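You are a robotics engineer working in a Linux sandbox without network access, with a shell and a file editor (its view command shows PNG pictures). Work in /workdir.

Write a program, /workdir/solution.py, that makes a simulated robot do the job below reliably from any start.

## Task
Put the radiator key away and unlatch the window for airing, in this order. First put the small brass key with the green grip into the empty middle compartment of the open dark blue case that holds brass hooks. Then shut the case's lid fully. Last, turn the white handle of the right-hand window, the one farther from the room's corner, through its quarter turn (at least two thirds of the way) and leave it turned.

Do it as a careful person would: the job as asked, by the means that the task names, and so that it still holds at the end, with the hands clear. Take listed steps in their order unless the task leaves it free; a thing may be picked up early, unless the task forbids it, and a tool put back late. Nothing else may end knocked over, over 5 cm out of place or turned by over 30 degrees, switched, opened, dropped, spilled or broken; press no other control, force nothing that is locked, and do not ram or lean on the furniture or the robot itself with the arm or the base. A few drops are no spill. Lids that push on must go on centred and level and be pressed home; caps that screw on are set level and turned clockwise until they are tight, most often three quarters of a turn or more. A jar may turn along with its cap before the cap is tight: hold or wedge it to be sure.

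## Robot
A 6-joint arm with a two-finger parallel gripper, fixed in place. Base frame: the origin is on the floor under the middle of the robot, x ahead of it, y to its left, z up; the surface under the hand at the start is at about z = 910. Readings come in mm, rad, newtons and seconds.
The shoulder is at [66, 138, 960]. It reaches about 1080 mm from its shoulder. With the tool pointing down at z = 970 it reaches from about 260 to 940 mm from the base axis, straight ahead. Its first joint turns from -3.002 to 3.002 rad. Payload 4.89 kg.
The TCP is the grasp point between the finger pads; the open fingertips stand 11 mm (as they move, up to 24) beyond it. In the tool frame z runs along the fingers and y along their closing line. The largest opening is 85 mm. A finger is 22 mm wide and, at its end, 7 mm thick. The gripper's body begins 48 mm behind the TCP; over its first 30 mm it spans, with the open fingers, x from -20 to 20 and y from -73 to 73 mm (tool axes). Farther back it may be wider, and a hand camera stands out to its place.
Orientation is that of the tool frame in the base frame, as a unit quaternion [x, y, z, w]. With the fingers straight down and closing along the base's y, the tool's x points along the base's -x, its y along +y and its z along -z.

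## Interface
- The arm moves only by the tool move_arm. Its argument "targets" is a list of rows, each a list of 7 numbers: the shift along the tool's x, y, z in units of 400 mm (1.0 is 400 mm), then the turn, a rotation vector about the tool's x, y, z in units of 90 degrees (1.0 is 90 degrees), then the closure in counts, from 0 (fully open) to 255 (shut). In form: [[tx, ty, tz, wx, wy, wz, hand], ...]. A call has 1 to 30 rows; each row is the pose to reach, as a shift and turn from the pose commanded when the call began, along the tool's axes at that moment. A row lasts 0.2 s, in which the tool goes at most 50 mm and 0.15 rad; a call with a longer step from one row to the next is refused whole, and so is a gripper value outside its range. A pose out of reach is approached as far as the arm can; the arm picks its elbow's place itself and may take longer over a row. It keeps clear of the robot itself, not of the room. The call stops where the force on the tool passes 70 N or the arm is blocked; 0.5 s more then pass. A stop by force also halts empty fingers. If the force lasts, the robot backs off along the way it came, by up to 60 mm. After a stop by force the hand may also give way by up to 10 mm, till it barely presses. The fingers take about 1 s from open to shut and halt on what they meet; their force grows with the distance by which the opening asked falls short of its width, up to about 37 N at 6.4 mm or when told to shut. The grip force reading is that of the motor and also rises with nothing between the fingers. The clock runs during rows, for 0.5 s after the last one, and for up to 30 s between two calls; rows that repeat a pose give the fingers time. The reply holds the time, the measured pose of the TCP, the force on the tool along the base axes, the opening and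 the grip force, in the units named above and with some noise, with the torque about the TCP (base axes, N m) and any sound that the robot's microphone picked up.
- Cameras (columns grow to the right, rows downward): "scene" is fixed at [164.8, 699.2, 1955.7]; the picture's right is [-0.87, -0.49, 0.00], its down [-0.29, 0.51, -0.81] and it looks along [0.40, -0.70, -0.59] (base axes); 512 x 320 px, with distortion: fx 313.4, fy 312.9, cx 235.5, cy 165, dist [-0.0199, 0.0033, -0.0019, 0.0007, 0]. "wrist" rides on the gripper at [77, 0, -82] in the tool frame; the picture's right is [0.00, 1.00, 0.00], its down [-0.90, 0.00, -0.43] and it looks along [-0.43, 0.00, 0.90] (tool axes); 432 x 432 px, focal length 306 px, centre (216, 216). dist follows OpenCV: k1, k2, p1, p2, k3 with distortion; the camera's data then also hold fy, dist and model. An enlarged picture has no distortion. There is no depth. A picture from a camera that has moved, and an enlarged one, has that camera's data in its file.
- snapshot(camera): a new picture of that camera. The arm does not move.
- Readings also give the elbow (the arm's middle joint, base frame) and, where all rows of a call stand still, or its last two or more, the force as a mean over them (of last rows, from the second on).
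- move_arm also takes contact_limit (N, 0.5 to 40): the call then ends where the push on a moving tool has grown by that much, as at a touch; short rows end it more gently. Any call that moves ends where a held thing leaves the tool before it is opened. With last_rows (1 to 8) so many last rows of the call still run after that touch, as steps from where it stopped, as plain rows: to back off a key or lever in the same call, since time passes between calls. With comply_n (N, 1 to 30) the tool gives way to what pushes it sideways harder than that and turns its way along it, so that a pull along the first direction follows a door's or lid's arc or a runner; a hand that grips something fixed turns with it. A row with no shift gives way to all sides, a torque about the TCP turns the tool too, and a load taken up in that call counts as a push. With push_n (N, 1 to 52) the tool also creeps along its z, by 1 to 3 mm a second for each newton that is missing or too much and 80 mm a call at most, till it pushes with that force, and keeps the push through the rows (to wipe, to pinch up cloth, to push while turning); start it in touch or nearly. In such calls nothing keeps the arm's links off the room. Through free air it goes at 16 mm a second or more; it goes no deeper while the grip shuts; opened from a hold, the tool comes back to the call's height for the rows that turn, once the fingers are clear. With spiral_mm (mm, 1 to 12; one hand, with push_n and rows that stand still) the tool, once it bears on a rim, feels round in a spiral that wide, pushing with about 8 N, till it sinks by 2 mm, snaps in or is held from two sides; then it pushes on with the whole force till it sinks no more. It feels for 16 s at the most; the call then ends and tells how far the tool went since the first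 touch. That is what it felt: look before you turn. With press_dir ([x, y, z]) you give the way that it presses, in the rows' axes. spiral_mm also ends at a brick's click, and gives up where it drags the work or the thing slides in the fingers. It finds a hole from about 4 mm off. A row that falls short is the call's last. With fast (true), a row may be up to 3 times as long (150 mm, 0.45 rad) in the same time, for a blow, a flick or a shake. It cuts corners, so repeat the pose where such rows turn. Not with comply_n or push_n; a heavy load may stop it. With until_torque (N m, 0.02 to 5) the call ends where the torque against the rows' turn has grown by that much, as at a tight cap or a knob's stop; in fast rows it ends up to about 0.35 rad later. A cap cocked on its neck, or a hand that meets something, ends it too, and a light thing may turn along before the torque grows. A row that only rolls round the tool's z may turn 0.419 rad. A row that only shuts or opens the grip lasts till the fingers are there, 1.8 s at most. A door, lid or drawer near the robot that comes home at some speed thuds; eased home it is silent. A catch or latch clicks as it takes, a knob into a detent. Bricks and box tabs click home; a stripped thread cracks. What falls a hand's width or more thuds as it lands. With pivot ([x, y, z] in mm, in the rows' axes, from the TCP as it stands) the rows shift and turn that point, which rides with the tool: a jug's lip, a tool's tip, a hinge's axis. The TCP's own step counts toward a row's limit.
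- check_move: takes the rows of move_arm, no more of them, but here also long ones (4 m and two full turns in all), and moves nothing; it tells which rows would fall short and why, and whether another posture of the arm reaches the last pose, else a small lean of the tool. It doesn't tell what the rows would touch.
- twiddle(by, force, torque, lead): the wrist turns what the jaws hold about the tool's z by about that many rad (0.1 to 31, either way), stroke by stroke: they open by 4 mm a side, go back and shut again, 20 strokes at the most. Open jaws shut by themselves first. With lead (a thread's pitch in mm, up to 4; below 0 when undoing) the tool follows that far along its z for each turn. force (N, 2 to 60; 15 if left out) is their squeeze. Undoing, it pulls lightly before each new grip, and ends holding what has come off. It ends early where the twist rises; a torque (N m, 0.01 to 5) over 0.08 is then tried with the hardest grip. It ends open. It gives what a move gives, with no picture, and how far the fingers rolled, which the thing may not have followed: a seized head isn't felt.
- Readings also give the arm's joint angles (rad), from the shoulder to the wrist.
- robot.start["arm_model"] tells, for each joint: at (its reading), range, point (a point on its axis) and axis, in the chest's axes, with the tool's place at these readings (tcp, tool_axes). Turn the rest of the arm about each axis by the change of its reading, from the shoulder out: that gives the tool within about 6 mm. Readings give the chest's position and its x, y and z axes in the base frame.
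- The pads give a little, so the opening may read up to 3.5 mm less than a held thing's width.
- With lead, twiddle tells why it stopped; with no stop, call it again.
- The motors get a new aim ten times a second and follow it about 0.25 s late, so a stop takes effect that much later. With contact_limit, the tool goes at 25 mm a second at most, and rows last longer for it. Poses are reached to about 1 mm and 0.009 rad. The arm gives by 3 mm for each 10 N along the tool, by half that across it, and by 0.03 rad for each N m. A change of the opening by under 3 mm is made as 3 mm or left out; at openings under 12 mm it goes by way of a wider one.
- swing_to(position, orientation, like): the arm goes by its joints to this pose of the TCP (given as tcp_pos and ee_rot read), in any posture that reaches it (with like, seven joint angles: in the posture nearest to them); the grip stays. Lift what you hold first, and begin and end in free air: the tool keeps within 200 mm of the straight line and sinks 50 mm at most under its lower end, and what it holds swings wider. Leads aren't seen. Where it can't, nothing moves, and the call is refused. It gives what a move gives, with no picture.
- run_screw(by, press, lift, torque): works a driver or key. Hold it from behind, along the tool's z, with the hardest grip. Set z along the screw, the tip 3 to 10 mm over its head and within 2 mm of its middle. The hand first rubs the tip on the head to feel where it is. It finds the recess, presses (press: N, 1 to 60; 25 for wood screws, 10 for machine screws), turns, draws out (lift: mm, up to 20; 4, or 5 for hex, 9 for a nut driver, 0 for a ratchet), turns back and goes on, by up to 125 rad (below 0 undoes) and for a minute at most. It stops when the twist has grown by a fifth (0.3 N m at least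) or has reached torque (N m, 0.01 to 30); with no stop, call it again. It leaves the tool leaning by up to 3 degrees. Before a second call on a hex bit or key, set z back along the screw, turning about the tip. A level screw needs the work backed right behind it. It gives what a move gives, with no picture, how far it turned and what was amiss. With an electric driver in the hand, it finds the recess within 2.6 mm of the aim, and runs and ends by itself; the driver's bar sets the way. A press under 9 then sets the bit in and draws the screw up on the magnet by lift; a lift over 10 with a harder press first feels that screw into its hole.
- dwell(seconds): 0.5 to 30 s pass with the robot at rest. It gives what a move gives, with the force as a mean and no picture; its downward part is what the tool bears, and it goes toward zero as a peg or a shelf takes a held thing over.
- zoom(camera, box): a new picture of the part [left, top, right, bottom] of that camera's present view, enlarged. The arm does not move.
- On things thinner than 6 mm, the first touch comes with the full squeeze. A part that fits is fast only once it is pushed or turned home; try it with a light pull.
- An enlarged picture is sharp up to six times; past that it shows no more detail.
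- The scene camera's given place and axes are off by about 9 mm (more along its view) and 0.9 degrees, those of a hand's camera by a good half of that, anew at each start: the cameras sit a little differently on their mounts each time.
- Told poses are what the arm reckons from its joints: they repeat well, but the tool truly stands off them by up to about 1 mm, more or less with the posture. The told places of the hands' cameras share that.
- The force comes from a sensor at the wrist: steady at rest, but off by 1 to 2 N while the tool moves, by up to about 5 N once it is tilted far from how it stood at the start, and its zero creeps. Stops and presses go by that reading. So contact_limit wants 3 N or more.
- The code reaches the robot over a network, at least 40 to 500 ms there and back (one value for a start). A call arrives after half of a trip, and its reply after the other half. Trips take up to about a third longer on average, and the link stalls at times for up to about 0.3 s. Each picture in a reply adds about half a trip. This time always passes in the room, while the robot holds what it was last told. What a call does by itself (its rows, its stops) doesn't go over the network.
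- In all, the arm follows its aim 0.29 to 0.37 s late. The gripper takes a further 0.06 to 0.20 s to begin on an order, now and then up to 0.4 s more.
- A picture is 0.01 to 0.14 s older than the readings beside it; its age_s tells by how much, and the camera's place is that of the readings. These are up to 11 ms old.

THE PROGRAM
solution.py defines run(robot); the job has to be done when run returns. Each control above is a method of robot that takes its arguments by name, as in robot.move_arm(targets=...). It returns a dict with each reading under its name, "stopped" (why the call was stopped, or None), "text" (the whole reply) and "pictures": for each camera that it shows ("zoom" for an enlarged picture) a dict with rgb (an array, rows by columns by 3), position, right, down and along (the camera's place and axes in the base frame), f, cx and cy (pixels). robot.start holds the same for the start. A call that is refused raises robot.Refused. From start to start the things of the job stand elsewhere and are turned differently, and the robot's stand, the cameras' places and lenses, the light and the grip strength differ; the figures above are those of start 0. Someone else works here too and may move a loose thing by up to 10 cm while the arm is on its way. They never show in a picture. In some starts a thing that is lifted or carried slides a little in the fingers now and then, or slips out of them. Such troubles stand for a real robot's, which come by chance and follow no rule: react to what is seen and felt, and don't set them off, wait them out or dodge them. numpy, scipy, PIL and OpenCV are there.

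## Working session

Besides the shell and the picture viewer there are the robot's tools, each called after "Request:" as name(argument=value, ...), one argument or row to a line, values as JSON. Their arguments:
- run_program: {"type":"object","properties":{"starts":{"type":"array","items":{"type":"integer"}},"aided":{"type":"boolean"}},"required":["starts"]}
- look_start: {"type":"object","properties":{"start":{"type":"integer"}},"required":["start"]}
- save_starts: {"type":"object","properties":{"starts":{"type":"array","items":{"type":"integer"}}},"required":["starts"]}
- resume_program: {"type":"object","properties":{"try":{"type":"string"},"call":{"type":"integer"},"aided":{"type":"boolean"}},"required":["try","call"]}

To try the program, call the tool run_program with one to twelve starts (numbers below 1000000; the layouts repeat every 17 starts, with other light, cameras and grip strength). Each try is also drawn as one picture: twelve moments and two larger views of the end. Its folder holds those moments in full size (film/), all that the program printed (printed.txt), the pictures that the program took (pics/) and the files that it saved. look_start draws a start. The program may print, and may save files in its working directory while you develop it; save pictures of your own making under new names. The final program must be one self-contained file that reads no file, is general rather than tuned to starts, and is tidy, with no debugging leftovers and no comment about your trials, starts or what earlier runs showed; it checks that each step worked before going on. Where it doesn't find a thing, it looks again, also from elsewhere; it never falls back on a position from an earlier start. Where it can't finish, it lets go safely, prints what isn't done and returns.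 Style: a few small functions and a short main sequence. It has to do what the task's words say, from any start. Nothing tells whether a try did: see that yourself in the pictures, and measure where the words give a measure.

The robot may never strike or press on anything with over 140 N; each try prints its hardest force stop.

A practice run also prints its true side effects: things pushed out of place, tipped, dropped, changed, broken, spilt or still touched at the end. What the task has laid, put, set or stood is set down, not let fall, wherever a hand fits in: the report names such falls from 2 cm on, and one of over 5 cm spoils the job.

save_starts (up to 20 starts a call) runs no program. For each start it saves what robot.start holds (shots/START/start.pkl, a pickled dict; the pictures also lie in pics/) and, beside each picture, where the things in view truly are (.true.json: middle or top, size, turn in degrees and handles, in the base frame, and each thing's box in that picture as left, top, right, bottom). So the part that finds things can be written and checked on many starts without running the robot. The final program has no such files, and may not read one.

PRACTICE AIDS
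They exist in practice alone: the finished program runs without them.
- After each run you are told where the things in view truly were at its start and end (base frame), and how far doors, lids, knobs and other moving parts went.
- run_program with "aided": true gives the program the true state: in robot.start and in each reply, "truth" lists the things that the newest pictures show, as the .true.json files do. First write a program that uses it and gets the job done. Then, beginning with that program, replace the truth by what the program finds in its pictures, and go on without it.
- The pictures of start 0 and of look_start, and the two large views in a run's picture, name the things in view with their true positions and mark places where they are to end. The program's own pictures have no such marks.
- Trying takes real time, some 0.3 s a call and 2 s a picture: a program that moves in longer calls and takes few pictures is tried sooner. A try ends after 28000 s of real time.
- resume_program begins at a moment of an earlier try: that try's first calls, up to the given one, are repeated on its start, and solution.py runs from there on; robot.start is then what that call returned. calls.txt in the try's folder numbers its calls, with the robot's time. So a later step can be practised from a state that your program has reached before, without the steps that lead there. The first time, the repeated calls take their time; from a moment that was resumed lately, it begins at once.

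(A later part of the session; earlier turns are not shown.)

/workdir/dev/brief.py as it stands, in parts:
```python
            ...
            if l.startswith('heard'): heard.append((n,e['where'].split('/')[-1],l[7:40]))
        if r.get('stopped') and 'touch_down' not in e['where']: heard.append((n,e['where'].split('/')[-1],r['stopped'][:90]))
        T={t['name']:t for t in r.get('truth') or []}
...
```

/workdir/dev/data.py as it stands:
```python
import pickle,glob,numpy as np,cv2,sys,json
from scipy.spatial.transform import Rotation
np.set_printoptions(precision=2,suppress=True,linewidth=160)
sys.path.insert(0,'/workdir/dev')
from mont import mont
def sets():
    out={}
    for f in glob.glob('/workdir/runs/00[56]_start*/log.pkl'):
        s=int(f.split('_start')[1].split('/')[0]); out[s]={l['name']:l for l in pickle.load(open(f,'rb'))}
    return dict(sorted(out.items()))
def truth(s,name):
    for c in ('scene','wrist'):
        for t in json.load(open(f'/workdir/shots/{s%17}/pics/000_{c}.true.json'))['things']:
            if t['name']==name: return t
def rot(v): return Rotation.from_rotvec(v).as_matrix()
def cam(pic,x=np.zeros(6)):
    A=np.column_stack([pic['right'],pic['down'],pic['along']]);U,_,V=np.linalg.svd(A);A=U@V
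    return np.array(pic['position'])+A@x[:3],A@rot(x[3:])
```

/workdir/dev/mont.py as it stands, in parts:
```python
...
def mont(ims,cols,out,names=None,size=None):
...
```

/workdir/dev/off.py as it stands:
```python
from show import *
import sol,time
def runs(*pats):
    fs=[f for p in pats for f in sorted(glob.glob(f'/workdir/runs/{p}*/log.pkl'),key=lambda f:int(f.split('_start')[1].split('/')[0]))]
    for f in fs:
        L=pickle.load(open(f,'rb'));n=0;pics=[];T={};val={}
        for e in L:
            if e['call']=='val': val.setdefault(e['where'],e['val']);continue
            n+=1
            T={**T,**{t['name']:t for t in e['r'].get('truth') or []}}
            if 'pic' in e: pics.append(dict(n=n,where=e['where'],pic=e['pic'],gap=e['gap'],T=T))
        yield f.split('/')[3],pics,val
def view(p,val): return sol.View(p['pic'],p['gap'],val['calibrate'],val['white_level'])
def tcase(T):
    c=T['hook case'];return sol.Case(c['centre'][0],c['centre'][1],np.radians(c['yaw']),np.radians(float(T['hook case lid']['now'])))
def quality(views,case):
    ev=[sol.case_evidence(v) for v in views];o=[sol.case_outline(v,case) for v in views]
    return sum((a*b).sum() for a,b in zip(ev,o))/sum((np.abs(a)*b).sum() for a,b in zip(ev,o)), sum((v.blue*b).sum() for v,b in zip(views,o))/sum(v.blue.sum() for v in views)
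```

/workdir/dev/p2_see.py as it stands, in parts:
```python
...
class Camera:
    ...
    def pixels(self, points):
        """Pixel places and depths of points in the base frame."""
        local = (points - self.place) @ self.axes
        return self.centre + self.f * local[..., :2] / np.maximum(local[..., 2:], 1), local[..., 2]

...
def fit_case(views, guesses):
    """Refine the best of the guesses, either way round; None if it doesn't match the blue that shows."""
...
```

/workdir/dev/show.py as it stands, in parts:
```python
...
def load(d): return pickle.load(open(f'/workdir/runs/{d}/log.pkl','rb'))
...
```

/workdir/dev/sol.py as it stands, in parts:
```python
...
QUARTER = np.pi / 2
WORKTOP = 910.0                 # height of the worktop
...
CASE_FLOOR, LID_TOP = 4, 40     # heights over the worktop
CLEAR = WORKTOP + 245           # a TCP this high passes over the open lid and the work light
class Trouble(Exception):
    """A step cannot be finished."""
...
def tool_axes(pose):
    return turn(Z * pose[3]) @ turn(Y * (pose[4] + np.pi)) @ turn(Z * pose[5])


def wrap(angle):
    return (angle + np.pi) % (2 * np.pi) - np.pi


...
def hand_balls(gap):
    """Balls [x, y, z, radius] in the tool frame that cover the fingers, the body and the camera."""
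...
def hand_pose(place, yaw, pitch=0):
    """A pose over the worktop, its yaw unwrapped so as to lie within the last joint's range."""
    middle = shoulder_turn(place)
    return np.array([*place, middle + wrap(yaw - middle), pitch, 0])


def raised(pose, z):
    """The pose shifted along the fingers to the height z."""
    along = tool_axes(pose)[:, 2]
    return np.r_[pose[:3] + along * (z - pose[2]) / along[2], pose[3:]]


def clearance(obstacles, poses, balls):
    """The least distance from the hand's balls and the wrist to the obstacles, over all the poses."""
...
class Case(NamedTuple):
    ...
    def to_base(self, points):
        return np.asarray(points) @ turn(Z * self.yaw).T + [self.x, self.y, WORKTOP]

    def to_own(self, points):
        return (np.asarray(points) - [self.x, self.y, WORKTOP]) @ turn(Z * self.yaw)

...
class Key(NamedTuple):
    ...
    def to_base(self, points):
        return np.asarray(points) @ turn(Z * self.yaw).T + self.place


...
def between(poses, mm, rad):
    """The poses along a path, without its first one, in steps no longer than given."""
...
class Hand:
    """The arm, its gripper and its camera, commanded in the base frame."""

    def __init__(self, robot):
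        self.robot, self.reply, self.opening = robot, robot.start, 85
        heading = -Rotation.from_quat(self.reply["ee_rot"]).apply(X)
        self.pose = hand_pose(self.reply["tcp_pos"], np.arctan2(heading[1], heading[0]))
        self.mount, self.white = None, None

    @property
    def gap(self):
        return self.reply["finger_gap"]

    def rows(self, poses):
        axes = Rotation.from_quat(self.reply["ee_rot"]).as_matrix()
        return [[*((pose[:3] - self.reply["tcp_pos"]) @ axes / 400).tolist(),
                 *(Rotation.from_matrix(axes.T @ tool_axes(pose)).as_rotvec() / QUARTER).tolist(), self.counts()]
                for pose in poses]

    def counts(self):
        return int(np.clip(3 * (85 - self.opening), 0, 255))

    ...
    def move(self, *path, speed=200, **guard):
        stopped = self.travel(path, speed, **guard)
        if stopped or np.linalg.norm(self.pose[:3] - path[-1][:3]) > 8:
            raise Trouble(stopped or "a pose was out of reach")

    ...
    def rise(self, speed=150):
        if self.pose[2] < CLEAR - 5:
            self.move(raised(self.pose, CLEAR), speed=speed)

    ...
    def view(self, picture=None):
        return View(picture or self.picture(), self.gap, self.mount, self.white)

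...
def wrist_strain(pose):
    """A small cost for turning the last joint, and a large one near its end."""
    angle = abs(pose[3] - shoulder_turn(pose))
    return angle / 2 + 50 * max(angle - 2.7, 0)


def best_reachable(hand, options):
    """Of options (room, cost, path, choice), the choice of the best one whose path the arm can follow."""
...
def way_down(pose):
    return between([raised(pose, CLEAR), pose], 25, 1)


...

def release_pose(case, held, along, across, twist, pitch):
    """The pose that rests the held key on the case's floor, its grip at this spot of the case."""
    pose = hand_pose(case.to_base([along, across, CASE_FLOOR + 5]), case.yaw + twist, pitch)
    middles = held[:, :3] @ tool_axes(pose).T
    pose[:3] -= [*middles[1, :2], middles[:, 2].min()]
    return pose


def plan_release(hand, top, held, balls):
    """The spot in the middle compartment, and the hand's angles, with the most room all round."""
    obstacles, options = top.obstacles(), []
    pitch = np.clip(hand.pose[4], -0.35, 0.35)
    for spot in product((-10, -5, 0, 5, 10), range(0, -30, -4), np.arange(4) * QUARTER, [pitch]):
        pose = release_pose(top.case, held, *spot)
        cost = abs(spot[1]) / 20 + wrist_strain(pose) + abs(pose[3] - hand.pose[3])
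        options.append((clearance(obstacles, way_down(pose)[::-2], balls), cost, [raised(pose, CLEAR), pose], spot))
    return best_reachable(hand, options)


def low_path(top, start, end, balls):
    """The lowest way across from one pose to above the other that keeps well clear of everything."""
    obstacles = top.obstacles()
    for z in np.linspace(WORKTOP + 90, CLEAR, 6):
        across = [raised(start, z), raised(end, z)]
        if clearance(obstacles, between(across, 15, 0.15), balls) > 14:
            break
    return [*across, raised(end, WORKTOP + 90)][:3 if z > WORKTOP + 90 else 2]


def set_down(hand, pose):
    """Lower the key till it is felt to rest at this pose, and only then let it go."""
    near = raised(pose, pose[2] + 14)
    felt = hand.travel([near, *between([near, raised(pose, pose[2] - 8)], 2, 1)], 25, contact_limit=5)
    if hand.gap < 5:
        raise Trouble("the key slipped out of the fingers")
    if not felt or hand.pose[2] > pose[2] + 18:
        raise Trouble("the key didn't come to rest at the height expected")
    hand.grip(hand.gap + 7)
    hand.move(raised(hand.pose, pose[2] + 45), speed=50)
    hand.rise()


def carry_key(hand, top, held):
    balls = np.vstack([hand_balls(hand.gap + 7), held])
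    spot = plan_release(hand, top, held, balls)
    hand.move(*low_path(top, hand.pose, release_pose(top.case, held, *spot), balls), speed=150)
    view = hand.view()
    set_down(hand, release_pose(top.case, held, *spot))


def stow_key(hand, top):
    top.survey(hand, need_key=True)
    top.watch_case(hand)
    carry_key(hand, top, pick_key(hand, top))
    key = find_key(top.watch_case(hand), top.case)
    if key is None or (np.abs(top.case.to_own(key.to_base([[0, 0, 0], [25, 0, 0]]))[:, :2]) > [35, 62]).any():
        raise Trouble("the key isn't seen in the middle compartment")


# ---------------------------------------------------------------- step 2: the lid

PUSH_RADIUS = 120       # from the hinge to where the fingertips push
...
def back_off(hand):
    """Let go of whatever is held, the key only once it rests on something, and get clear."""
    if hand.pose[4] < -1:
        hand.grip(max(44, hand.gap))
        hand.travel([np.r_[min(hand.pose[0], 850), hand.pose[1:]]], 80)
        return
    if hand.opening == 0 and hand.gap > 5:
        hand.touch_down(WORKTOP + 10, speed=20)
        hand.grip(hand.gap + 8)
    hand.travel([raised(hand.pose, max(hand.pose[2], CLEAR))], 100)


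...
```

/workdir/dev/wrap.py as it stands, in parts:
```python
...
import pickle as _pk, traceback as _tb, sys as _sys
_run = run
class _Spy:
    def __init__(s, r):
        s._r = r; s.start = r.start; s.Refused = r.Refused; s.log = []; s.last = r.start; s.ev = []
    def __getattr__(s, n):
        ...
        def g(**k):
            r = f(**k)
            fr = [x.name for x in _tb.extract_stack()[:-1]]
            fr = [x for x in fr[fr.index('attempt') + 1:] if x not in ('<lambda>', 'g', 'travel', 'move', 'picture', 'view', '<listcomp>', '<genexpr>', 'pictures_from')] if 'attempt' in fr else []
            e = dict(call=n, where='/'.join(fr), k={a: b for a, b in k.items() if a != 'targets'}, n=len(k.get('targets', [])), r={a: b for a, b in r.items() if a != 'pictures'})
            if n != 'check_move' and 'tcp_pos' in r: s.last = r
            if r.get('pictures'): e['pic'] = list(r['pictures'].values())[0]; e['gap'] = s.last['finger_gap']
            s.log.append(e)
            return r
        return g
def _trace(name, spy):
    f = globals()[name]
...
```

View /tmp/m.png

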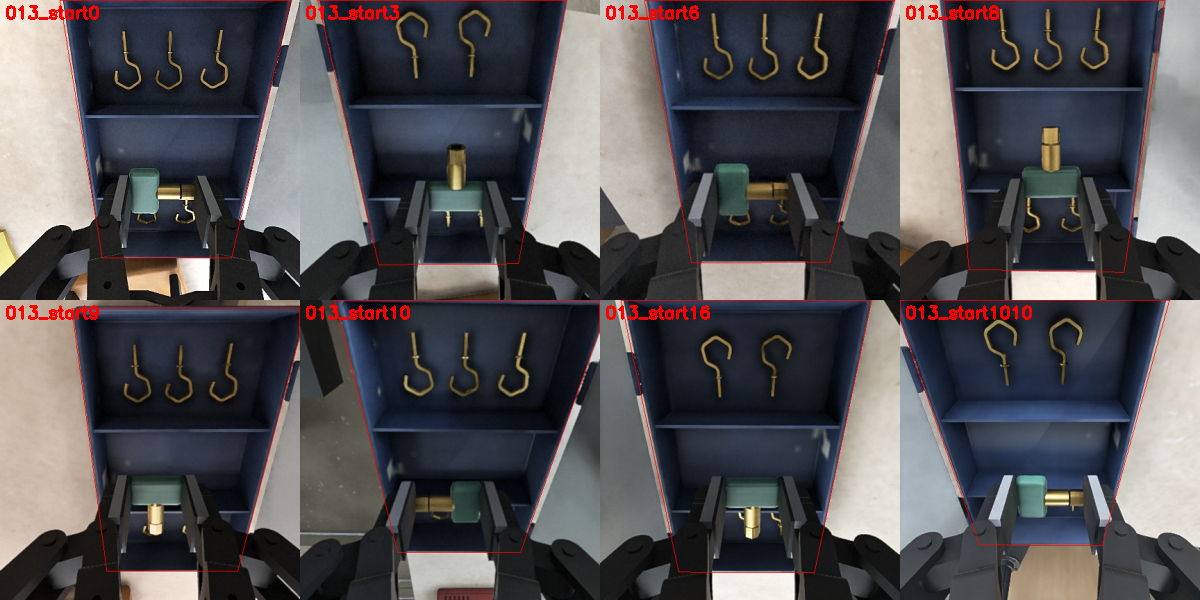

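```bash
cd /workdir/dev; python3 - <<'E'
s=open('p5_job.py').read()
a=s.index('def low_path');b=s.index('def set_down')
s=s[:a]+'''def low_path(top, start, end, balls):
    """The lowest way from one pose to just above another that keeps well clear of everything."""
    obstacles, hover = top.obstacles(), raised(end, WORKTOP + 90)
    for z in np.linspace(hover[2], CLEAR, 6):
        across = [raised(start, z), raised(end, z)]
        if clearance(obstacles, between(across, 15, 0.15), balls) > 14:
            break
    return [*across, hover]


'''+s[b:]
a=s.index('def carry_key');b=s.index('def stow_key')
s=s[:a]+'''def carry_key(hand, top, held):
    """Set the held key down in the middle compartment or, failing that, where it came from."""
    origin, balls = hand.pose, np.vstack([hand_balls(hand.gap + 7), held])
    goal = plan_release(hand, top, held, balls)
    try:
        hand.move(*low_path(top, origin, goal, balls), speed=150)
        seen = fit_case([hand.view()], [top.case])
        if seen is None or np.hypot(seen.x - top.case.x, seen.y - top.case.y) > 15:
            raise Trouble("the case is no longer seen where it was")
        set_down(hand, goal)
    except Trouble:
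        if hand.holding:
            hand.rise()
            hand.move(raised(origin, CLEAR), raised(origin, origin[2] + 60), speed=150)
            set_down(hand, origin)
        raise


'''+s[b:]
a=s.index('def release_pose');b=s.index('def low_path')
s=s[:a]+'''def plan_release(hand, top, held, balls):
    """The pose that rests the held key in the middle compartment with the most room all round."""
    obstacles, options = top.obstacles(), []
    for along, across, twist in product((-10, -5, 0, 5, 10), range(0, -30, -4), np.arange(4) * QUARTER):
        spot = top.case.to_base([along, across, CASE_FLOOR + 5])
        pose = hand_pose(spot, top.case.yaw + twist, np.clip(hand.pose[4], -0.35, 0.35))
        middles = held[:, :3] @ tool_axes(pose).T
        pose[:3] -= [*middles[1, :2], middles[:, 2].min()]
        cost = abs(across) / 20 + wrist_strain(pose) + abs(pose[3] - hand.pose[3])
        options.append((clearance(obstacles, way_down(pose)[::-2], balls), cost, [raised(pose, CLEAR), pose], pose))
    return best_reachable(hand, options)


'''+s[b:]
s=s.replace('''    if hand.gap < 5:
        raise Trouble("the key slipped''','''    if not hand.holding:
        raise Trouble("the key slipped''')
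s=s.replace('''    if hand.opening == 0 and hand.gap > 5:''','''    if hand.holding:''')
open('p5_job.py','w').write(s)
s=open('p4_hand.py').read()
s=s.replace('''    def rows(self''','''    @property
    def holding(self):
        return self.opening == 0 and self.gap > 5

    def rows(self''')
open('p4_hand.py','w').write(s)
s=open('wrap.py').read()
s=s.replace('''            r = f(**k)
            fr = [x.name for x in _tb.extract_stack()[:-1]]
''','''            fr = [x.name for x in _tb.extract_stack()[:-1]]
            if _DROP and n == 'move_arm' and 'carry_key' in fr and not s.ev:
                rng = np.random.default_rng(int(s.start['pictures']['wrist']['rgb'].sum()))
                s.ev.append(1); rows = k['targets']
                f(targets=rows[:max(1, int(len(rows) * rng.uniform(*_DROP)))])
                f(targets=[[0] * 6 + [int(3 * (85 - s.last['finger_gap'] - 8))]] * 3)
                r = dict(f(targets=[[0] * 6 + [255]] * 2), stopped='injected slip')
            else: r = f(**k)
''').replace('_run = run\n','_run = run\n_DROP = None\n')
open('wrap.py','w').write(s)
E
cat > build.sh <<'E'
#!/bin/bash
cd /workdir/dev
cat p1_head.py p2_see.py p3_handle.py p4_hand.py p5_job.py > sol.py
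if [ "$1" = final ]; then cp sol.py ../solution.py; else cat sol.py wrap.py > ../solution.py; fi
if [ "$1" = drop ]; then echo "_DROP = ($2, $3)" >> ../solution.py; fi
python3 -c "import sol" && wc -l sol.py
E
sed -i "s/'touch_down' not in e\['where'\]/'changed by as much' not in r['stopped']/" brief.py
./build.sh drop 0.4 0.95
```

```text
812 sol.py
```

Request:
run_program(
  starts=[2000,2001,2002,2003,2004,2005,2006,2007],
  aided=true,
)

```text
start 2000: the program ran to its end; ended at 240 s after 117 calls; force stops 0; side effects: none; picture: runs/014_start2000/film.png
truly, at the start (base frame, mm): radiator key middle [621.0, 101.0, 915.0], turned 18.0 degrees; hook case middle [376.0, -142.0, 928.0], turned -180.0 degrees; hook case lid middle [376.0, -222.0, 1016.0], turned to 100.0 degrees (shut 0.0, open 115.0); second window handle middle [1018.0, 32.0, 1448.0], turned to 0.0 degrees (shut 0.0, open 90.0); work light middle [662.0, -96.0, 995.0], turned -70.0 degrees; battery pack middle [688.0, -86.0, 953.0], turned -70.0 degrees; cup hook middle [447.0, -108.0, 917.0], turned -177.0 degrees; cup hook middle [447.0, -141.0, 917.0], turned -180.0 degrees
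truly, at the end (base frame, mm): radiator key middle [387.0, -115.0, 934.0], turned -146.0 degrees; hook case middle [376.0, -142.0, 928.0], turned -180.0 degrees; hook case lid middle [376.0, -222.0, 1016.0], turned to 100.0 degrees (shut 0.0, open 115.0); second window handle middle [1018.0, 32.0, 1448.0], turned to 0.0 degrees (shut 0.0, open 90.0); work light switch middle [611.0, -114.0, 1084.0], turned to -7.0 degrees (shut -7.0, open 7.0)
truly, parts that move: hook case lid turns from 0 (shut) to 115 (open) degrees: 100 at the start, 100 to 100 on the way, 100 at the end; second window handle turns from 0 (shut) to 90 (open) degrees: 0 at the start, 0 to 0 on the way, 0 at the end; work light switch turns from -7 (shut) to 7 (open) degrees: -7 at the start, -7 to -7 on the way, -7 at the end; sink tap turns from 0 (shut) to 60 (open) degrees: 0 at the start, 0 to 0 on the way, 0 at the end
Trouble: injected slip
Trouble: the key wasn't found
Trouble: the key wasn't found
Trouble: the key wasn't found
Trouble: the key wasn't found
Trouble: the key wasn't found
Not done: put the key into the case; shut the lid; turn the window handle

start 2001: the program ran to its end; ended at 186 s after 88 calls; force stops 0; side effects: none; picture: runs/014_start2001/film.png
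truly, at the start (base frame, mm): radiator key middle [360.0, 19.0, 915.0], turned -4.0 degrees; hook case middle [378.0, -204.0, 928.0], turned -7.0 degrees; hook case lid middle [387.0, -125.0, 1016.0], turned to 100.0 degrees (shut 0.0, open 115.0); second window handle middle [1018.0, 32.0, 1448.0], turned to 0.0 degrees (shut 0.0, open 90.0); work light switch middle [611.0, -114.0, 1084.0], turned to -7.0 degrees (shut -7.0, open 7.0); work light middle [662.0, -96.0, 995.0], turned -70.0 degrees; battery pack middle [688.0, -86.0, 953.0], turned -70.0 degrees
truly, at the end (base frame, mm): hook case middle [378.0, -204.0, 928.0], turned -7.0 degrees; hook case lid middle [378.0, -206.0, 949.0], turned to -0.0 degrees (shut 0.0, open 115.0); second window handle middle [1018.0, 1.0, 1471.0], turned to 89.5 degrees (shut 0.0, open 90.0); second window middle [1066.0, -192.0, 1459.0], turned to 0.0 degrees (shut 0.0, open 55.0)
truly, parts that move: hook case lid turns from 0 (shut) to 115 (open) degrees: 100 at the start, -0 to 100 on the way, -0 at the end; second window handle turns from 0 (shut) to 90 (open) degrees: 0 at the start, 0 to 89.5 on the way, 89.5 at the end; work light switch turns from -7 (shut) to 7 (open) degrees: -7 at the start, -7 to -7 on the way, -7 at the end; left window unit door turns from 0 (shut) to 100 (open) degrees: 0 at the start, 0 to 0 on the way, 0 at the end; second window turns from 0 (shut) to 55 (open) degrees: 0 at the start, 0 to 0 on the way, 0 at the end
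Trouble: injected slip
Done: the key is in the case, the lid is shut and the handle is turned.

start 2002: the program ran to its end; ended at 402 s after 176 calls; force stops 0; side effects: none; picture: runs/014_start2002/film.png
truly, at the start (base frame, mm): radiator key middle [533.0, 296.0, 915.0], turned 159.0 degrees; hook case middle [417.0, -33.0, 928.0], turned 148.0 degrees; hook case lid middle [374.0, -100.0, 1016.0], turned to 100.0 degrees (shut 0.0, open 115.0); second window handle middle [1018.0, 182.0, 1448.0], turned to 0.0 degrees (shut 0.0, open 90.0); work light switch middle [611.0, 36.0, 1084.0], turned to -7.0 degrees (shut -7.0, open 7.0); work light middle [662.0, 54.0, 995.0], turned -70.0 degrees; battery pack middle [688.0, 64.0, 953.0], turned -70.0 degrees; cup hook middle [366.0, 22.0, 917.0], turned 146.0 degrees; cup hook middle [495.0, -42.0, 917.0], turned 150.0 degrees; cup hook middle [477.0, -70.0, 917.0], turned 148.0 degrees
truly, at the end (base frame, mm): radiator key middle [446.0, -10.0, 919.0], turned 148.0 degrees; hook case middle [441.0, -48.0, 928.0], turned 147.0 degrees; hook case lid middle [397.0, -116.0, 1016.0], turned to 101.5 degrees (shut 0.0, open 115.0); second window handle middle [1018.0, 182.0, 1448.0], turned to 0.0 degrees (shut 0.0, open 90.0); cup hook middle [388.0, 9.0, 917.0], turned 145.0 degrees; cup hook middle [367.0, -25.0, 917.0], turned 148.0 degrees; cup hook middle [519.0, -56.0, 917.0], turned 150.0 degrees; cup hook middle [502.0, -83.0, 917.0], turned 148.0 degrees; cup hook middle [486.0, -113.0, 917.0], turned 146.0 degrees; work light middle [662.0, 54.0, 995.0], turned -70.0 degrees; battery pack middle [688.0, 64.0, 953.0], turned -70.0 degrees; laser measure middle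 [370.0, -241.0, 924.0], turned 2.0 degrees; duster middle [682.0, -202.0, 913.0], its own corners [[557.0, -104.0, 913.0], [582.0, -320.0, 914.0], [800.0, -296.0, 914.0], [776.0, -80.0, 914.0]], 100% lying open
truly, parts that move: hook case lid turns from 0 (shut) to 115 (open) degrees: 100 at the start, 100 to 101.5 on the way, 101.5 at the end; second window handle turns from 0 (shut) to 90 (open) degrees: 0 at the start, 0 to 0 on the way, 0 at the end; work light switch turns from -7 (shut) to 7 (open) degrees: -7 at the start, -7 to -7 on the way, -7 at the end; laser measure key slides from 0 (shut) to 4 (open) mm: -0 at the start, -0 to -0 on the way, -0 at the end; left window unit door turns from 0 (shut) to 100 (open) degrees: 0 at the start, 0 to 0 on the way, 0 at the end
Trouble: injected slip
Trouble: the fingers didn't come down beside the key
Trouble: the case is no longer seen where it was
Trouble: the case is no longer seen where it was
Trouble: the case is no longer seen where it was
Trouble: the case is no longer seen where it was
Not done: put the key into the case; shut the lid; turn the window handle

start 2003: the program ran to its end; ended at 251 s after 132 calls; force stops 0; side effects: none; picture: runs/014_start2003/film.png
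truly, at the start (base frame, mm): radiator key middle [425.0, 130.0, 915.0], turned 40.0 degrees; hook case middle [445.0, -93.0, 928.0], turned -67.0 degrees; hook case lid middle [519.0, -62.0, 1016.0], turned to 100.0 degrees (shut 0.0, open 115.0); second window handle middle [1018.0, 132.0, 1448.0], turned to 0.0 degrees (shut 0.0, open 90.0); work light switch middle [611.0, -14.0, 1084.0], turned to -7.0 degrees (shut -7.0, open 7.0); work light middle [662.0, 4.0, 995.0], turned -70.0 degrees; battery pack middle [688.0, 14.0, 953.0], turned -70.0 degrees; cup hook middle [449.0, -14.0, 917.0], turned -70.0 degrees; cup hook middle [417.0, -28.0, 917.0], turned -67.0 degrees; cup hook middle [387.0, -41.0, 917.0], turned -65.0 degrees
truly, at the end (base frame, mm): radiator key middle [428.0, -31.0, 925.0], turned -171.0 degrees; hook case middle [445.0, -93.0, 928.0], turned -67.0 degrees; hook case lid middle [518.0, -62.0, 1016.0], turned to 100.1 degrees (shut 0.0, open 115.0); second window handle middle [1018.0, 132.0, 1448.0], turned to 0.0 degrees (shut 0.0, open 90.0); work light switch middle [611.0, -14.0, 1084.0], turned to -7.0 degrees (shut -7.0, open 7.0); cup hook middle [420.0, -39.0, 917.0], turned -68.0 degrees; cup hook middle [450.0, -13.0, 917.0], turned -70.0 degrees; cup hook middle [387.0, -41.0, 917.0], turned -65.0 degrees; cup hook middle [492.0, -151.0, 917.0], turned -66.0 degrees; cup hook middle [455.0, -167.0, 917.0], turned -69.0 degrees; work light middle [662.0, 4.0, 995.0], turned -70.0 degrees; battery pack middle [688.0, 14.0, 953.0], turned -70.0 degrees; duster middle [682.0, -252.0, 913.0], its own corners [[557.0, -154.0, 913.0], [582.0, -370.0, 914.0], [800.0, -346.0, 914.0], [776.0, -130.0, 914.0]], 100% lying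 open; laser measure key middle [312.0, -371.0, 942.0], slid to -0.0 (shut 0.0, open 4.0); laser measure middle [337.0, -370.0, 924.0], turned 2.0 degrees
truly, parts that move: hook case lid turns from 0 (shut) to 115 (open) degrees: 100 at the start, 100 to 100.1 on the way, 100.1 at the end; second window handle turns from 0 (shut) to 90 (open) degrees: 0 at the start, 0 to 0 on the way, 0 at the end; work light switch turns from -7 (shut) to 7 (open) degrees: -7 at the start, -7 to -7 on the way, -7 at the end; laser measure key slides from 0 (shut) to 4 (open) mm: -0 at the start, -0 to -0 on the way, -0 at the end
Trouble: injected slip
Trouble: the fingers didn't come down beside the key
Trouble: the fingers didn't come down beside the key
Trouble: the fingers didn't come down beside the key
Trouble: the fingers didn't come down beside the key
Trouble: the fingers didn't come down beside the key
Not done: put the key into the case; shut the lid; turn the window handle

start 2004: the program ran to its end; ended at 217 s after 117 calls; force stops 0; side effects: none; picture: runs/014_start2004/film.png
truly, at the start (base frame, mm): radiator key middle [417.0, 17.0, 915.0], turned 107.0 degrees; hook case middle [406.0, -301.0, 928.0], turned 92.0 degrees; hook case lid middle [326.0, -304.0, 1016.0], turned to 100.0 degrees (shut 0.0, open 115.0); second window handle middle [1018.0, 32.0, 1448.0], turned to 0.0 degrees (shut 0.0, open 90.0); work light switch middle [611.0, -114.0, 1084.0], turned to -7.0 degrees (shut -7.0, open 7.0); work light middle [662.0, -96.0, 995.0], turned -70.0 degrees; battery pack middle [688.0, -86.0, 953.0], turned -70.0 degrees; cup hook middle [422.0, -228.0, 917.0], turned 90.0 degrees
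truly, at the end (base frame, mm): radiator key middle [413.0, -118.0, 930.0], turned 164.0 degrees; hook case middle [406.0, -301.0, 928.0], turned 92.0 degrees; hook case lid middle [326.0, -304.0, 1016.0], turned to 100.0 degrees (shut 0.0, open 115.0); second window handle middle [1018.0, 32.0, 1448.0], turned to 0.0 degrees (shut 0.0, open 90.0); work light switch middle [611.0, -114.0, 1084.0], turned to -7.0 degrees (shut -7.0, open 7.0)
truly, parts that move: hook case lid turns from 0 (shut) to 115 (open) degrees: 100 at the start, 100 to 100 on the way, 100 at the end; second window handle turns from 0 (shut) to 90 (open) degrees: 0 at the start, 0 to 0 on the way, 0 at the end; work light switch turns from -7 (shut) to 7 (open) degrees: -7 at the start, -7 to -7 on the way, -7 at the end; laser measure key slides from 0 (shut) to 4 (open) mm: -0 at the start, -0 to -0 on the way, -0 at the end; damp meter switch turns from -7 (shut) to 7 (open) degrees: -7 at the start, -7 to -7 on the way, -7 at the end; sink tap turns from 0 (shut) to 60 (open) degrees: 0 at the start, 0 to 0 on the way, 0 at the end
Trouble: injected slip
Trouble: the key wasn't found
Trouble: the key wasn't found
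Trouble: the key wasn't found
Trouble: the key wasn't found
Trouble: the key wasn't found
Not done: put the key into the case; shut the lid; turn the window handle

start 2005: the program ran to its end; ended at 278 s after 143 calls; force stops 0; side effects: none; picture: runs/014_start2005/film.png
truly, at the start (base frame, mm): radiator key middle [606.0, 251.0, 915.0], turned 97.0 degrees; hook case middle [368.0, 61.0, 928.0], turned -136.0 degrees; hook case lid middle [423.0, 3.0, 1016.0], turned to 100.0 degrees (shut 0.0, open 115.0); second window handle middle [968.0, 182.0, 1448.0], turned to 0.0 degrees (shut 0.0, open 90.0); work light switch middle [561.0, 36.0, 1084.0], turned to -7.0 degrees (shut -7.0, open 7.0); cup hook middle [396.0, 134.0, 917.0], turned -134.0 degrees; cup hook middle [418.0, 111.0, 917.0], turned -136.0 degrees; cup hook middle [443.0, 86.0, 917.0], turned -139.0 degrees; cup hook middle [303.0, 25.0, 917.0], turned -138.0 degrees; work light middle [612.0, 54.0, 995.0], turned -70.0 degrees; cup hook middle [331.0, -4.0, 917.0], turned -135.0 degrees; battery pack middle [638.0, 64.0, 953.0], turned -70.0 degrees
truly, at the end (base frame, mm): radiator key middle [569.0, 136.0, 915.0], turned -131.0 degrees; hook case middle [368.0, 61.0, 928.0], turned -136.0 degrees; hook case lid middle [423.0, 3.0, 1016.0], turned to 100.0 degrees (shut 0.0, open 115.0); second window handle middle [968.0, 182.0, 1448.0], turned to 0.0 degrees (shut 0.0, open 90.0); cup hook middle [396.0, 134.0, 917.0], turned -134.0 degrees; cup hook middle [418.0, 111.0, 917.0], turned -136.0 degrees; work light switch middle [561.0, 36.0, 1084.0], turned to -7.0 degrees (shut -7.0, open 7.0); cup hook middle [443.0, 86.0, 917.0], turned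 -139.0 degrees; work light middle [612.0, 54.0, 995.0], turned -70.0 degrees; cup hook middle [303.0, 25.0, 917.0], turned -138.0 degrees; battery pack middle [638.0, 64.0, 953.0], turned -70.0 degrees; cup hook middle [331.0, -4.0, 917.0], turned -135.0 degrees
truly, parts that move: hook case lid turns from 0 (shut) to 115 (open) degrees: 100 at the start, 100 to 100 on the way, 100 at the end; second window handle turns from 0 (shut) to 90 (open) degrees: 0 at the start, 0 to 0 on the way, 0 at the end; work light switch turns from -7 (shut) to 7 (open) degrees: -7 at the start, -7 to -7 on the way, -7 at the end; sink tap turns from 0 (shut) to 60 (open) degrees: 0 at the start, 0 to 0 on the way, 0 at the end
Trouble: injected slip
Trouble: the fingers didn't come down beside the key
Trouble: the fingers didn't come down beside the key
Trouble: the fingers didn't come down beside the key
Trouble: the fingers didn't come down beside the key
Trouble: the fingers didn't come down beside the key
Not done: put the key into the case; shut the lid; turn the window handle

start 2006: the program ran to its end; ended at 180 s after 87 calls; force stops 0; side effects: sill key was dropped, not set down; picture: runs/014_start2006/film.png
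truly, at the start (base frame, mm): radiator key middle [355.0, 67.0, 915.0], turned -5.0 degrees; hook case middle [434.0, -80.0, 928.0], turned 5.0 degrees; hook case lid middle [427.0, -1.0, 1016.0], turned to 100.0 degrees (shut 0.0, open 115.0); second window handle middle [1018.0, 32.0, 1448.0], turned to 0.0 degrees (shut 0.0, open 90.0); work light middle [662.0, -96.0, 995.0], turned -70.0 degrees; cup hook middle [508.0, -93.0, 917.0], turned 3.0 degrees; battery pack middle [688.0, -86.0, 953.0], turned -70.0 degrees; cup hook middle [364.0, -87.0, 917.0], turned 5.0 degrees; cup hook middle [366.0, -119.0, 917.0], turned 7.0 degrees
truly, at the end (base frame, mm): radiator key middle [428.0, -64.0, 919.0], turned 93.0 degrees; hook case middle [434.0, -80.0, 928.0], turned 5.0 degrees; hook case lid middle [427.0, -1.0, 1016.0], turned to 100.0 degrees (shut 0.0, open 115.0); second window handle middle [1018.0, 32.0, 1448.0], turned to 0.0 degrees (shut 0.0, open 90.0); work light switch middle [611.0, -114.0, 1084.0], turned to -7.0 degrees (shut -7.0, open 7.0); cup hook middle [508.0, -93.0, 917.0], turned 3.0 degrees; cup hook middle [364.0, -87.0, 917.0], turned 5.0 degrees; cup hook middle [504.0, -53.0, 917.0], turned 6.0 degrees; cup hook middle [366.0, -119.0, 917.0], turned 7.0 degrees; cup hook middle [360.0, -52.0, 917.0], turned 2.0 degrees; work light middle [662.0, -96.0, 995.0], turned -70.0 degrees; battery pack middle [688.0, -86.0, 953.0], turned -70.0 degrees; laser measure middle [370.0, -360.0, 924.0], turned 2.0 degrees
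truly, parts that move: hook case lid turns from 0 (shut) to 115 (open) degrees: 100 at the start, 100 to 100 on the way, 100 at the end; second window handle turns from 0 (shut) to 90 (open) degrees: 0 at the start, 0 to 0 on the way, 0 at the end; work light switch turns from -7 (shut) to 7 (open) degrees: -7 at the start, -7 to -7 on the way, -7 at the end; laser measure key slides from 0 (shut) to 4 (open) mm: -0 at the start, -0 to -0 on the way, -0 at the end
Trouble: injected slip
Trouble: there is no room for the hand
Trouble: there is no room for the hand
Trouble: there is no room for the hand
Trouble: there is no room for the hand
Trouble: there is no room for the hand
Not done: put the key into the case; shut the lid; turn the window handle

start 2007: the program ran to its end; ended at 267 s after 140 calls; force stops 0; side effects: none; picture: runs/014_start2007/film.png
truly, at the start (base frame, mm): radiator key middle [611.0, 128.0, 915.0], turned 138.0 degrees; hook case middle [449.0, 109.0, 928.0], turned 113.0 degrees; hook case lid middle [376.0, 78.0, 1016.0], turned to 100.0 degrees (shut 0.0, open 115.0); second window handle middle [1018.0, 32.0, 1448.0], turned to 0.0 degrees (shut 0.0, open 90.0); cup hook middle [438.0, 183.0, 917.0], turned 111.0 degrees; cup hook middle [401.0, 167.0, 917.0], turned 114.0 degrees; cup hook middle [507.0, 57.0, 917.0], turned 115.0 degrees; cup hook middle [478.0, 44.0, 917.0], turned 113.0 degrees; work light switch middle [611.0, -114.0, 1084.0], turned to -7.0 degrees (shut -7.0, open 7.0); cup hook middle [446.0, 30.0, 917.0], turned 111.0 degrees; work light middle [662.0, -96.0, 995.0], turned -70.0 degrees; battery pack middle [688.0, -86.0, 953.0], turned -70.0 degrees; sink tap middle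 [835.0, 374.0, 992.0], turned to 0.0 degrees (shut 0.0, open 60.0)
truly, at the end (base frame, mm): hook case lid middle [451.0, 110.0, 949.0], turned to -0.0 degrees (shut 0.0, open 115.0); second window handle middle [1018.0, 1.0, 1471.0], turned to 89.1 degrees (shut 0.0, open 90.0); second window middle [1066.0, -192.0, 1459.0], turned to 0.0 degrees (shut 0.0, open 55.0)
truly, parts that move: hook case lid turns from 0 (shut) to 115 (open) degrees: 100 at the start, -0 to 100.1 on the way, -0 at the end; second window handle turns from 0 (shut) to 90 (open) degrees: 0 at the start, 0 to 89.1 on the way, 89.1 at the end; work light switch turns from -7 (shut) to 7 (open) degrees: -7 at the start, -7 to -7 on the way, -7 at the end; sink tap turns from 0 (shut) to 60 (open) degrees: 0 at the start, 0 to 0 on the way, 0 at the end; second window turns from 0 (shut) to 55 (open) degrees: 0 at the start, 0 to 0 on the way, 0 at the end
Trouble: the key is no longer seen where it was
Trouble: injected slip
Trouble: the key isn't seen in the middle compartment
Done: the key is in the case, the lid is shut and the handle is turned.
```

```bash
cd /workdir/dev; cat > t8.py <<'E'
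from off import *
ims=[];names=[]
for name,pics,val in runs(*sys.argv[1:]):
    L=[e for e in load(name) if e['call']!='val'];n=[i for i,e in enumerate(L) if e['r'].get('stopped')=='injected slip'][0]+1
    after=[p for p in pics if p['n']>n];T=after[3]['T'];k=T['radiator key'];c=np.array(k['centre'])
    print(name,'slip call',n,L[n-1]['r']['tcp_pos'],'key',tcase(T).to_own(c).round(0),'yaw',k['yaw'],'tilt',k['tilt'],k['size'])
    best=[]
    for p in after[:8]:
        v=view(p,val);px,d=v.pixels(c)
        if (px>30).all() and (px<400).all() and v.open[int(px[1]),int(px[0])]: best.append((d,p,px))
    for d,p,px in sorted(best,key=lambda b:b[0])[:2]:
        ims.append(cv2.resize(cv2.getRectSubPix(p['pic']['rgb'],(int(306*150/d),)*2,tuple(px)),(280,280),interpolation=cv2.INTER_CUBIC));names.append(f"{name[-4:]} #{p['n']}")
mont(ims,4,'/tmp/m.png',names)
E
python3 t8.py 014
```

```text
014_start2000 slip call 24 [385.1, -115.2, 998.5] key [-11. -27.  24.] yaw -146.0 tilt 90 [40.0, 32.0, 10.0]
014_start2001 slip call 24 [349.9, -8.5, 1154.7] key [-11. 158.   5.] yaw 56.0 tilt 0 [40.0, 32.0, 10.0]
014_start2002 slip call 24 [438.0, -9.0, 1001.5] key [  9. -36.   9.] yaw 149.0 tilt 0 [40.0, 32.0, 10.0]
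014_start2003 slip call 24 [433.4, -45.6, 1030.7] key [-64.   9.  15.] yaw -171.0 tilt 177 [40.0, 32.0, 10.0]
014_start2004 slip call 24 [416.2, -138.1, 1000.3] key [183. -13.  20.] yaw 164.0 tilt 90 [40.0, 32.0, 10.0]
014_start2005 slip call 35 [534.5, 165.5, 1062.1] key [-197.   86.    5.] yaw -131.0 tilt 0 [40.0, 32.0, 10.0]
014_start2006 slip call 24 [424.1, -66.5, 1155.1] key [-5. 16.  9.] yaw 93.0 tilt 0 [40.0, 32.0, 10.0]
014_start2007 slip call 43 [630.0, 99.4, 999.4] key [ -73. -155.    5.] yaw 125.0 tilt 176 [40.0, 32.0, 10.0]
```

View /tmp/m.png

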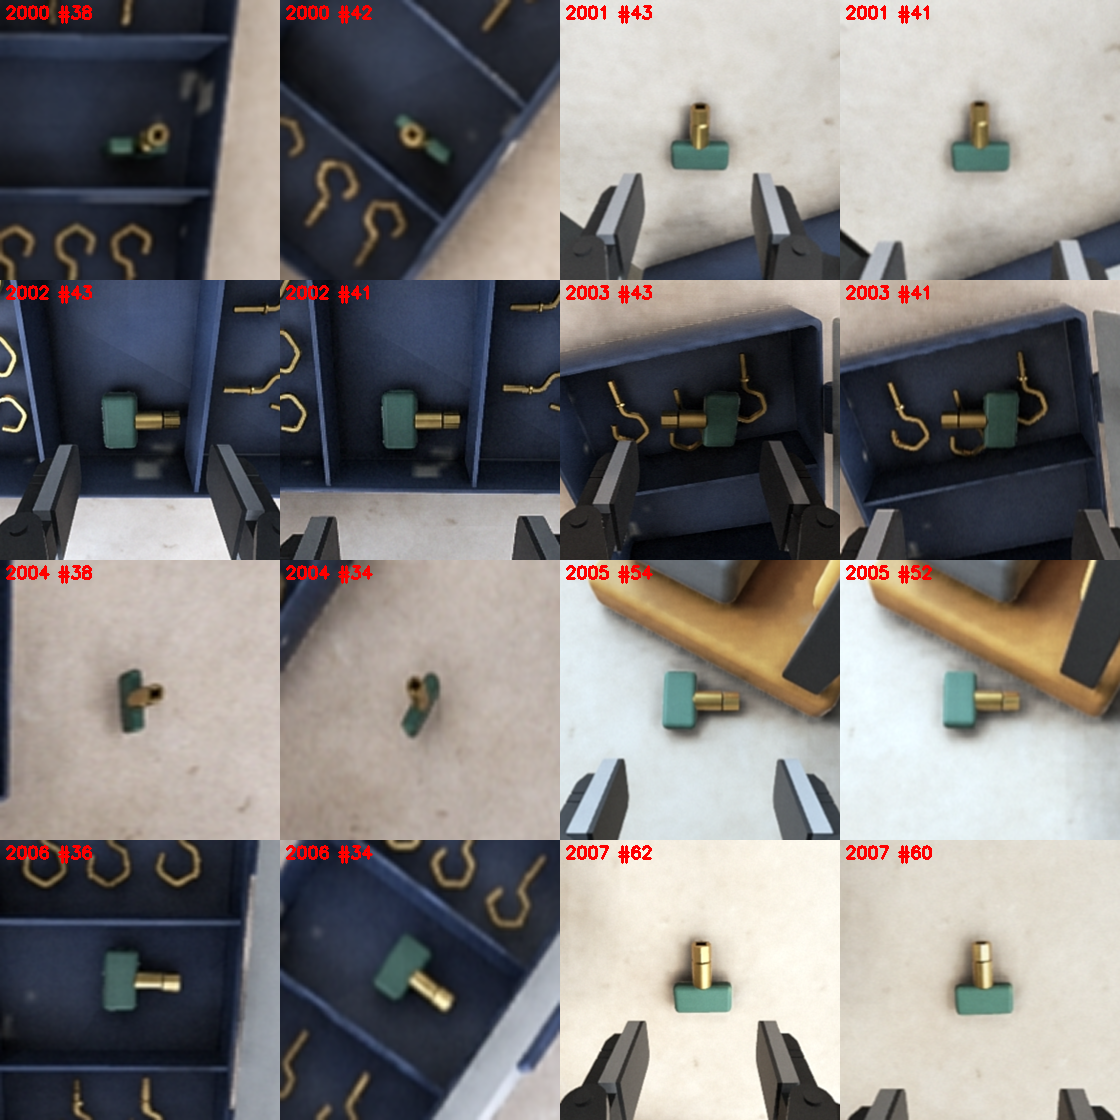

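```bash
cd /workdir/dev; python3 show.py 014_start2002 36 82 | grep -v "survey\|PIC $\|find_obst" | cut -c1-190; echo; python3 show.py 014_start2007 56 76 | grep -v "survey\|PIC $\|find_obst"| cut -c1-190;  python3 show.py 014_start2006 34 42 | cut -c1-190; python3 show.py 014_start2005 48 57 | cut -c1-190
```

```text
36 PIC key:[428, 2, 919],149,t0 case:[417, -33, 928],148,t0 lid:100.0 handle:0.0
      = fit_case (416.56 -33.95 2.58 1.74)
      = plan_grasp (-1.57 40.00 0.00)
38 pick_key/approach_key 82.9 [428.4, 1.2, 1155.3] g 54.1  
      = find_key ([438.42  -2.99 919.  ] 2.59)
40 pick_key/approach_key 86.1 [428.8, 4.1, 1039.4] g 54.1  
      = find_key ([437.87  -3.11 919.  ] 2.58)
42 pick_key/approach_key 88.8 [427.7, 2.8, 974.9] g 54.1  
      = find_key ([438.    -2.52 919.  ] 2.61)
44 pick_key 91.7 [427.8, 3.4, 953.3] g 57.3  [-2.5, 1.8, 6.2] key:[441, -5, 919],149,t0 case:[430, -40, 928],148,t0 lid:100.3 handle:0.0
45 pick_key/touch_down 93.2 [427.8, 3.3, 950.2] g 56.0 stopped in row 4: the force on the tool changed by as much as was aske key:[444, -7, 919],148,t0 case:[433, -43, 928],147,t0 lid:100.4 
46 back_off 96.5 [427.1, 3.8, 1155.8] g 54.4  
      = fit_case (433.20 -44.26 2.57 1.74)
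      = find_key ([454.8  -13.09 919.  ] 2.65)
56 watch_case 119.9 [439.7, -36.0, 1199.2] g 85.1  
      = fit_case (432.76 -43.58 2.58 1.75)
      = plan_grasp (-1.57 40.00 0.00)
59 pick_key/approach_key 125.6 [444.0, -7.6, 1155.9] g 54.4  
      = find_key ([454.43 -12.91 919.  ] 2.59)
61 pick_key/approach_key 128.8 [445.2, -6.7, 1039.8] g 54.4  
      = find_key ([453.84 -12.9  919.  ] 2.58)
63 pick_key/approach_key 131.5 [443.9, -6.5, 974.4] g 54.4  
      = find_key ([454.09 -12.6  919.  ] 2.58)
65 pick_key 133.7 [444.1, -6.5, 951.4] g 54.4  key:[444, -8, 919],148,t0 case:[433, -43, 928],147,t0 lid:100.4 handle:0.0
66 pick_key/touch_down 136.9 [444.5, -6.6, 934.2] g 54.4 stopped in row 12: the force on the tool changed by as much as was ask key:[444, -8, 919],148,t0 case:[434, -43, 928],147,t0 lid:100.
67 pick_key 138.3 [444.5, -6.8, 937.0] g 54.4  key:[444, -8, 919],148,t0 case:[434, -43, 928],147,t0 lid:100.5 handle:0.0
68 pick_key/grip 144.4 [443.9, -6.7, 937.5] g 41.9  key:[444, -8, 919],148,t0 case:[439, -46, 928],147,t0 lid:100.5 handle:0.0
      = plan_release [438.97 -33.78 937.39  -0.57   0.     0.  ]
70 carry_key 151.3 [439.3, -33.4, 999.1] g 41.9  key:[438, -34, 981],58,t1 case:[400, -28, 989],58,t1 lid:100.6 handle:0.0
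      = fit_case (399.93 -10.79 -2.15 0.93)
72 carry_key/rise 155.3 [440.2, -34.3, 1155.3] g 41.9  key:[439, -34, 1137],57,t0 case:[401, -29, 1145],57,t1 lid:100.6 handle:0.0
73 carry_key 160.5 [443.7, -5.4, 996.6] g 41.9  key:[444, -7, 978],148,t1 case:[439, -45, 986],148,t1 lid:100.7 handle:0.0
74 carry_key/set_down 165.3 [444.1, -7.2, 937.5] g 41.9 stopped in row 20: the force on the tool changed by as much as was ask key:[444, -9, 919],148,t0 case:[439, -47, 928],148,t0 lid:100.7
75 carry_key/set_down/grip 166.9 [444.5, -7.6, 937.5] g 48.8  
76 carry_key/set_down 169.1 [444.0, -6.8, 981.9] g 48.8  
77 carry_key/set_down/rise 171.4 [443.4, -6.5, 1155.2] g 48.8  
78 back_off 172.8 [443.3, -6.5, 1155.1] g 48.8  

      = plan_grasp (3.14 32.00 0.00)
57 pick_key/approach_key 103.8 [628.7, 93.4, 1154.9] g 46.4  
      = find_key ([628.08  93.71 915.  ] 2.14)
59 pick_key/approach_key 106.5 [628.8, 93.9, 1040.4] g 46.0  
      = find_key ([627.9  93.5 915. ] 2.17)
61 pick_key/approach_key 108.7 [627.5, 94.3, 974.7] g 46.0  
      = find_key ([627.52  93.16 915.  ] 2.18)
63 pick_key 110.3 [627.7, 93.3, 948.4] g 46.0  
64 pick_key/touch_down 113.3 [627.8, 93.2, 931.5] g 46.4 stopped in row 12: the force on the tool changed by as much as was ask 
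65 pick_key 114.5 [627.7, 93.0, 934.1] g 46.4  
66 pick_key/grip 116.2 [627.8, 93.0, 934.1] g 31.9  key:[621, 102, 915],125,t177 case:[449, 109, 928],113,t0 lid:100.0 handle:0.0
      = plan_release [460.65 104.06 938.33  -1.17   0.     0.  ]
68 carry_key 120.6 [460.0, 104.5, 1000.0] g 31.9  key:[455, 115, 981],113,t177 case:[449, 109, 928],113,t0 lid:100.0 handle:0.0
      = fit_case (449.06 110.99 -1.16 1.93)
70 carry_key/set_down 126.0 [460.5, 104.2, 938.5] g 31.9 stopped in row 19: the force on the tool changed by as much as was ask key:[456, 114, 919],113,t177 case:[449, 109, 928],113,t0 lid:1
71 carry_key/set_down/grip 127.3 [460.6, 104.2, 938.5] g 38.7  key:[456, 114, 919],113,t176 case:[449, 109, 928],113,t0 lid:100.0 handle:0.0
72 carry_key/set_down 129.2 [460.4, 104.1, 983.7] g 38.7  
73 carry_key/set_down/rise 131.4 [460.4, 103.6, 1153.9] g 38.7  
74 watch_case 132.7 [458.7, 113.8, 1200.6] g 38.7  
      = fit_case (449.72 109.85 1.97 1.73)
      = find_key None
76 back_off 134.6 [458.7, 113.7, 1200.6] g 38.7  
34 PIC key:[428, -64, 919],93,t0 case:[434, -80, 928],5,t0 lid:100.0 handle:0.0
      = fit_case (434.80 -78.18 0.09 1.73)
      = find_obstacles <2467>
      = find_key ([429.73 -75.4  919.  ] 1.60)
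35 watch_case 75.7 [434.7, -87.6, 1199.7] g 85.2  
36 PIC 
      = fit_case (434.07 -78.30 0.09 1.72)
37 back_off 78.7 [434.8, -87.6, 1199.7] g 85.2  
38 survey/grip 80.0 [434.8, -87.6, 1199.7] g 85.2  
39 survey 83.0 [455.1, 180.2, 1379.0] g 85.2  
40 PIC 
41 survey 86.5 [453.7, -140.3, 1378.5] g 85.2  
42 PIC 
      = plan_grasp (-1.57 40.00 0.70)
49 pick_key/approach_key 85.0 [411.4, 271.3, 1154.3] g 54.2  [-4.2, -0.2, 3.6] 
50 PIC 
      = find_key ([575.54 144.   915.  ] -2.27)
51 pick_key/approach_key 88.2 [482.5, 207.4, 1040.5] g 54.2  
52 PIC 
      = find_key ([575.98 144.14 915.  ] -2.27)
53 pick_key/approach_key 90.6 [524.9, 171.6, 974.8] g 54.2  [-4.2, 0.3, 3.4] 
54 PIC 
      = find_key ([576.07 144.39 915.  ] -2.25)
55 pick_key 92.8 [546.2, 154.0, 943.0] g 54.2  
56 pick_key/touch_down 95.5 [553.6, 147.8, 932.3] g 54.2 stopped in row 10: the force on the tool changed by as much as was ask [-3.7, 0.3, 4.3] 
57 back_off 99.5 [407.6, 267.4, 1153.9] g 54.2  
```

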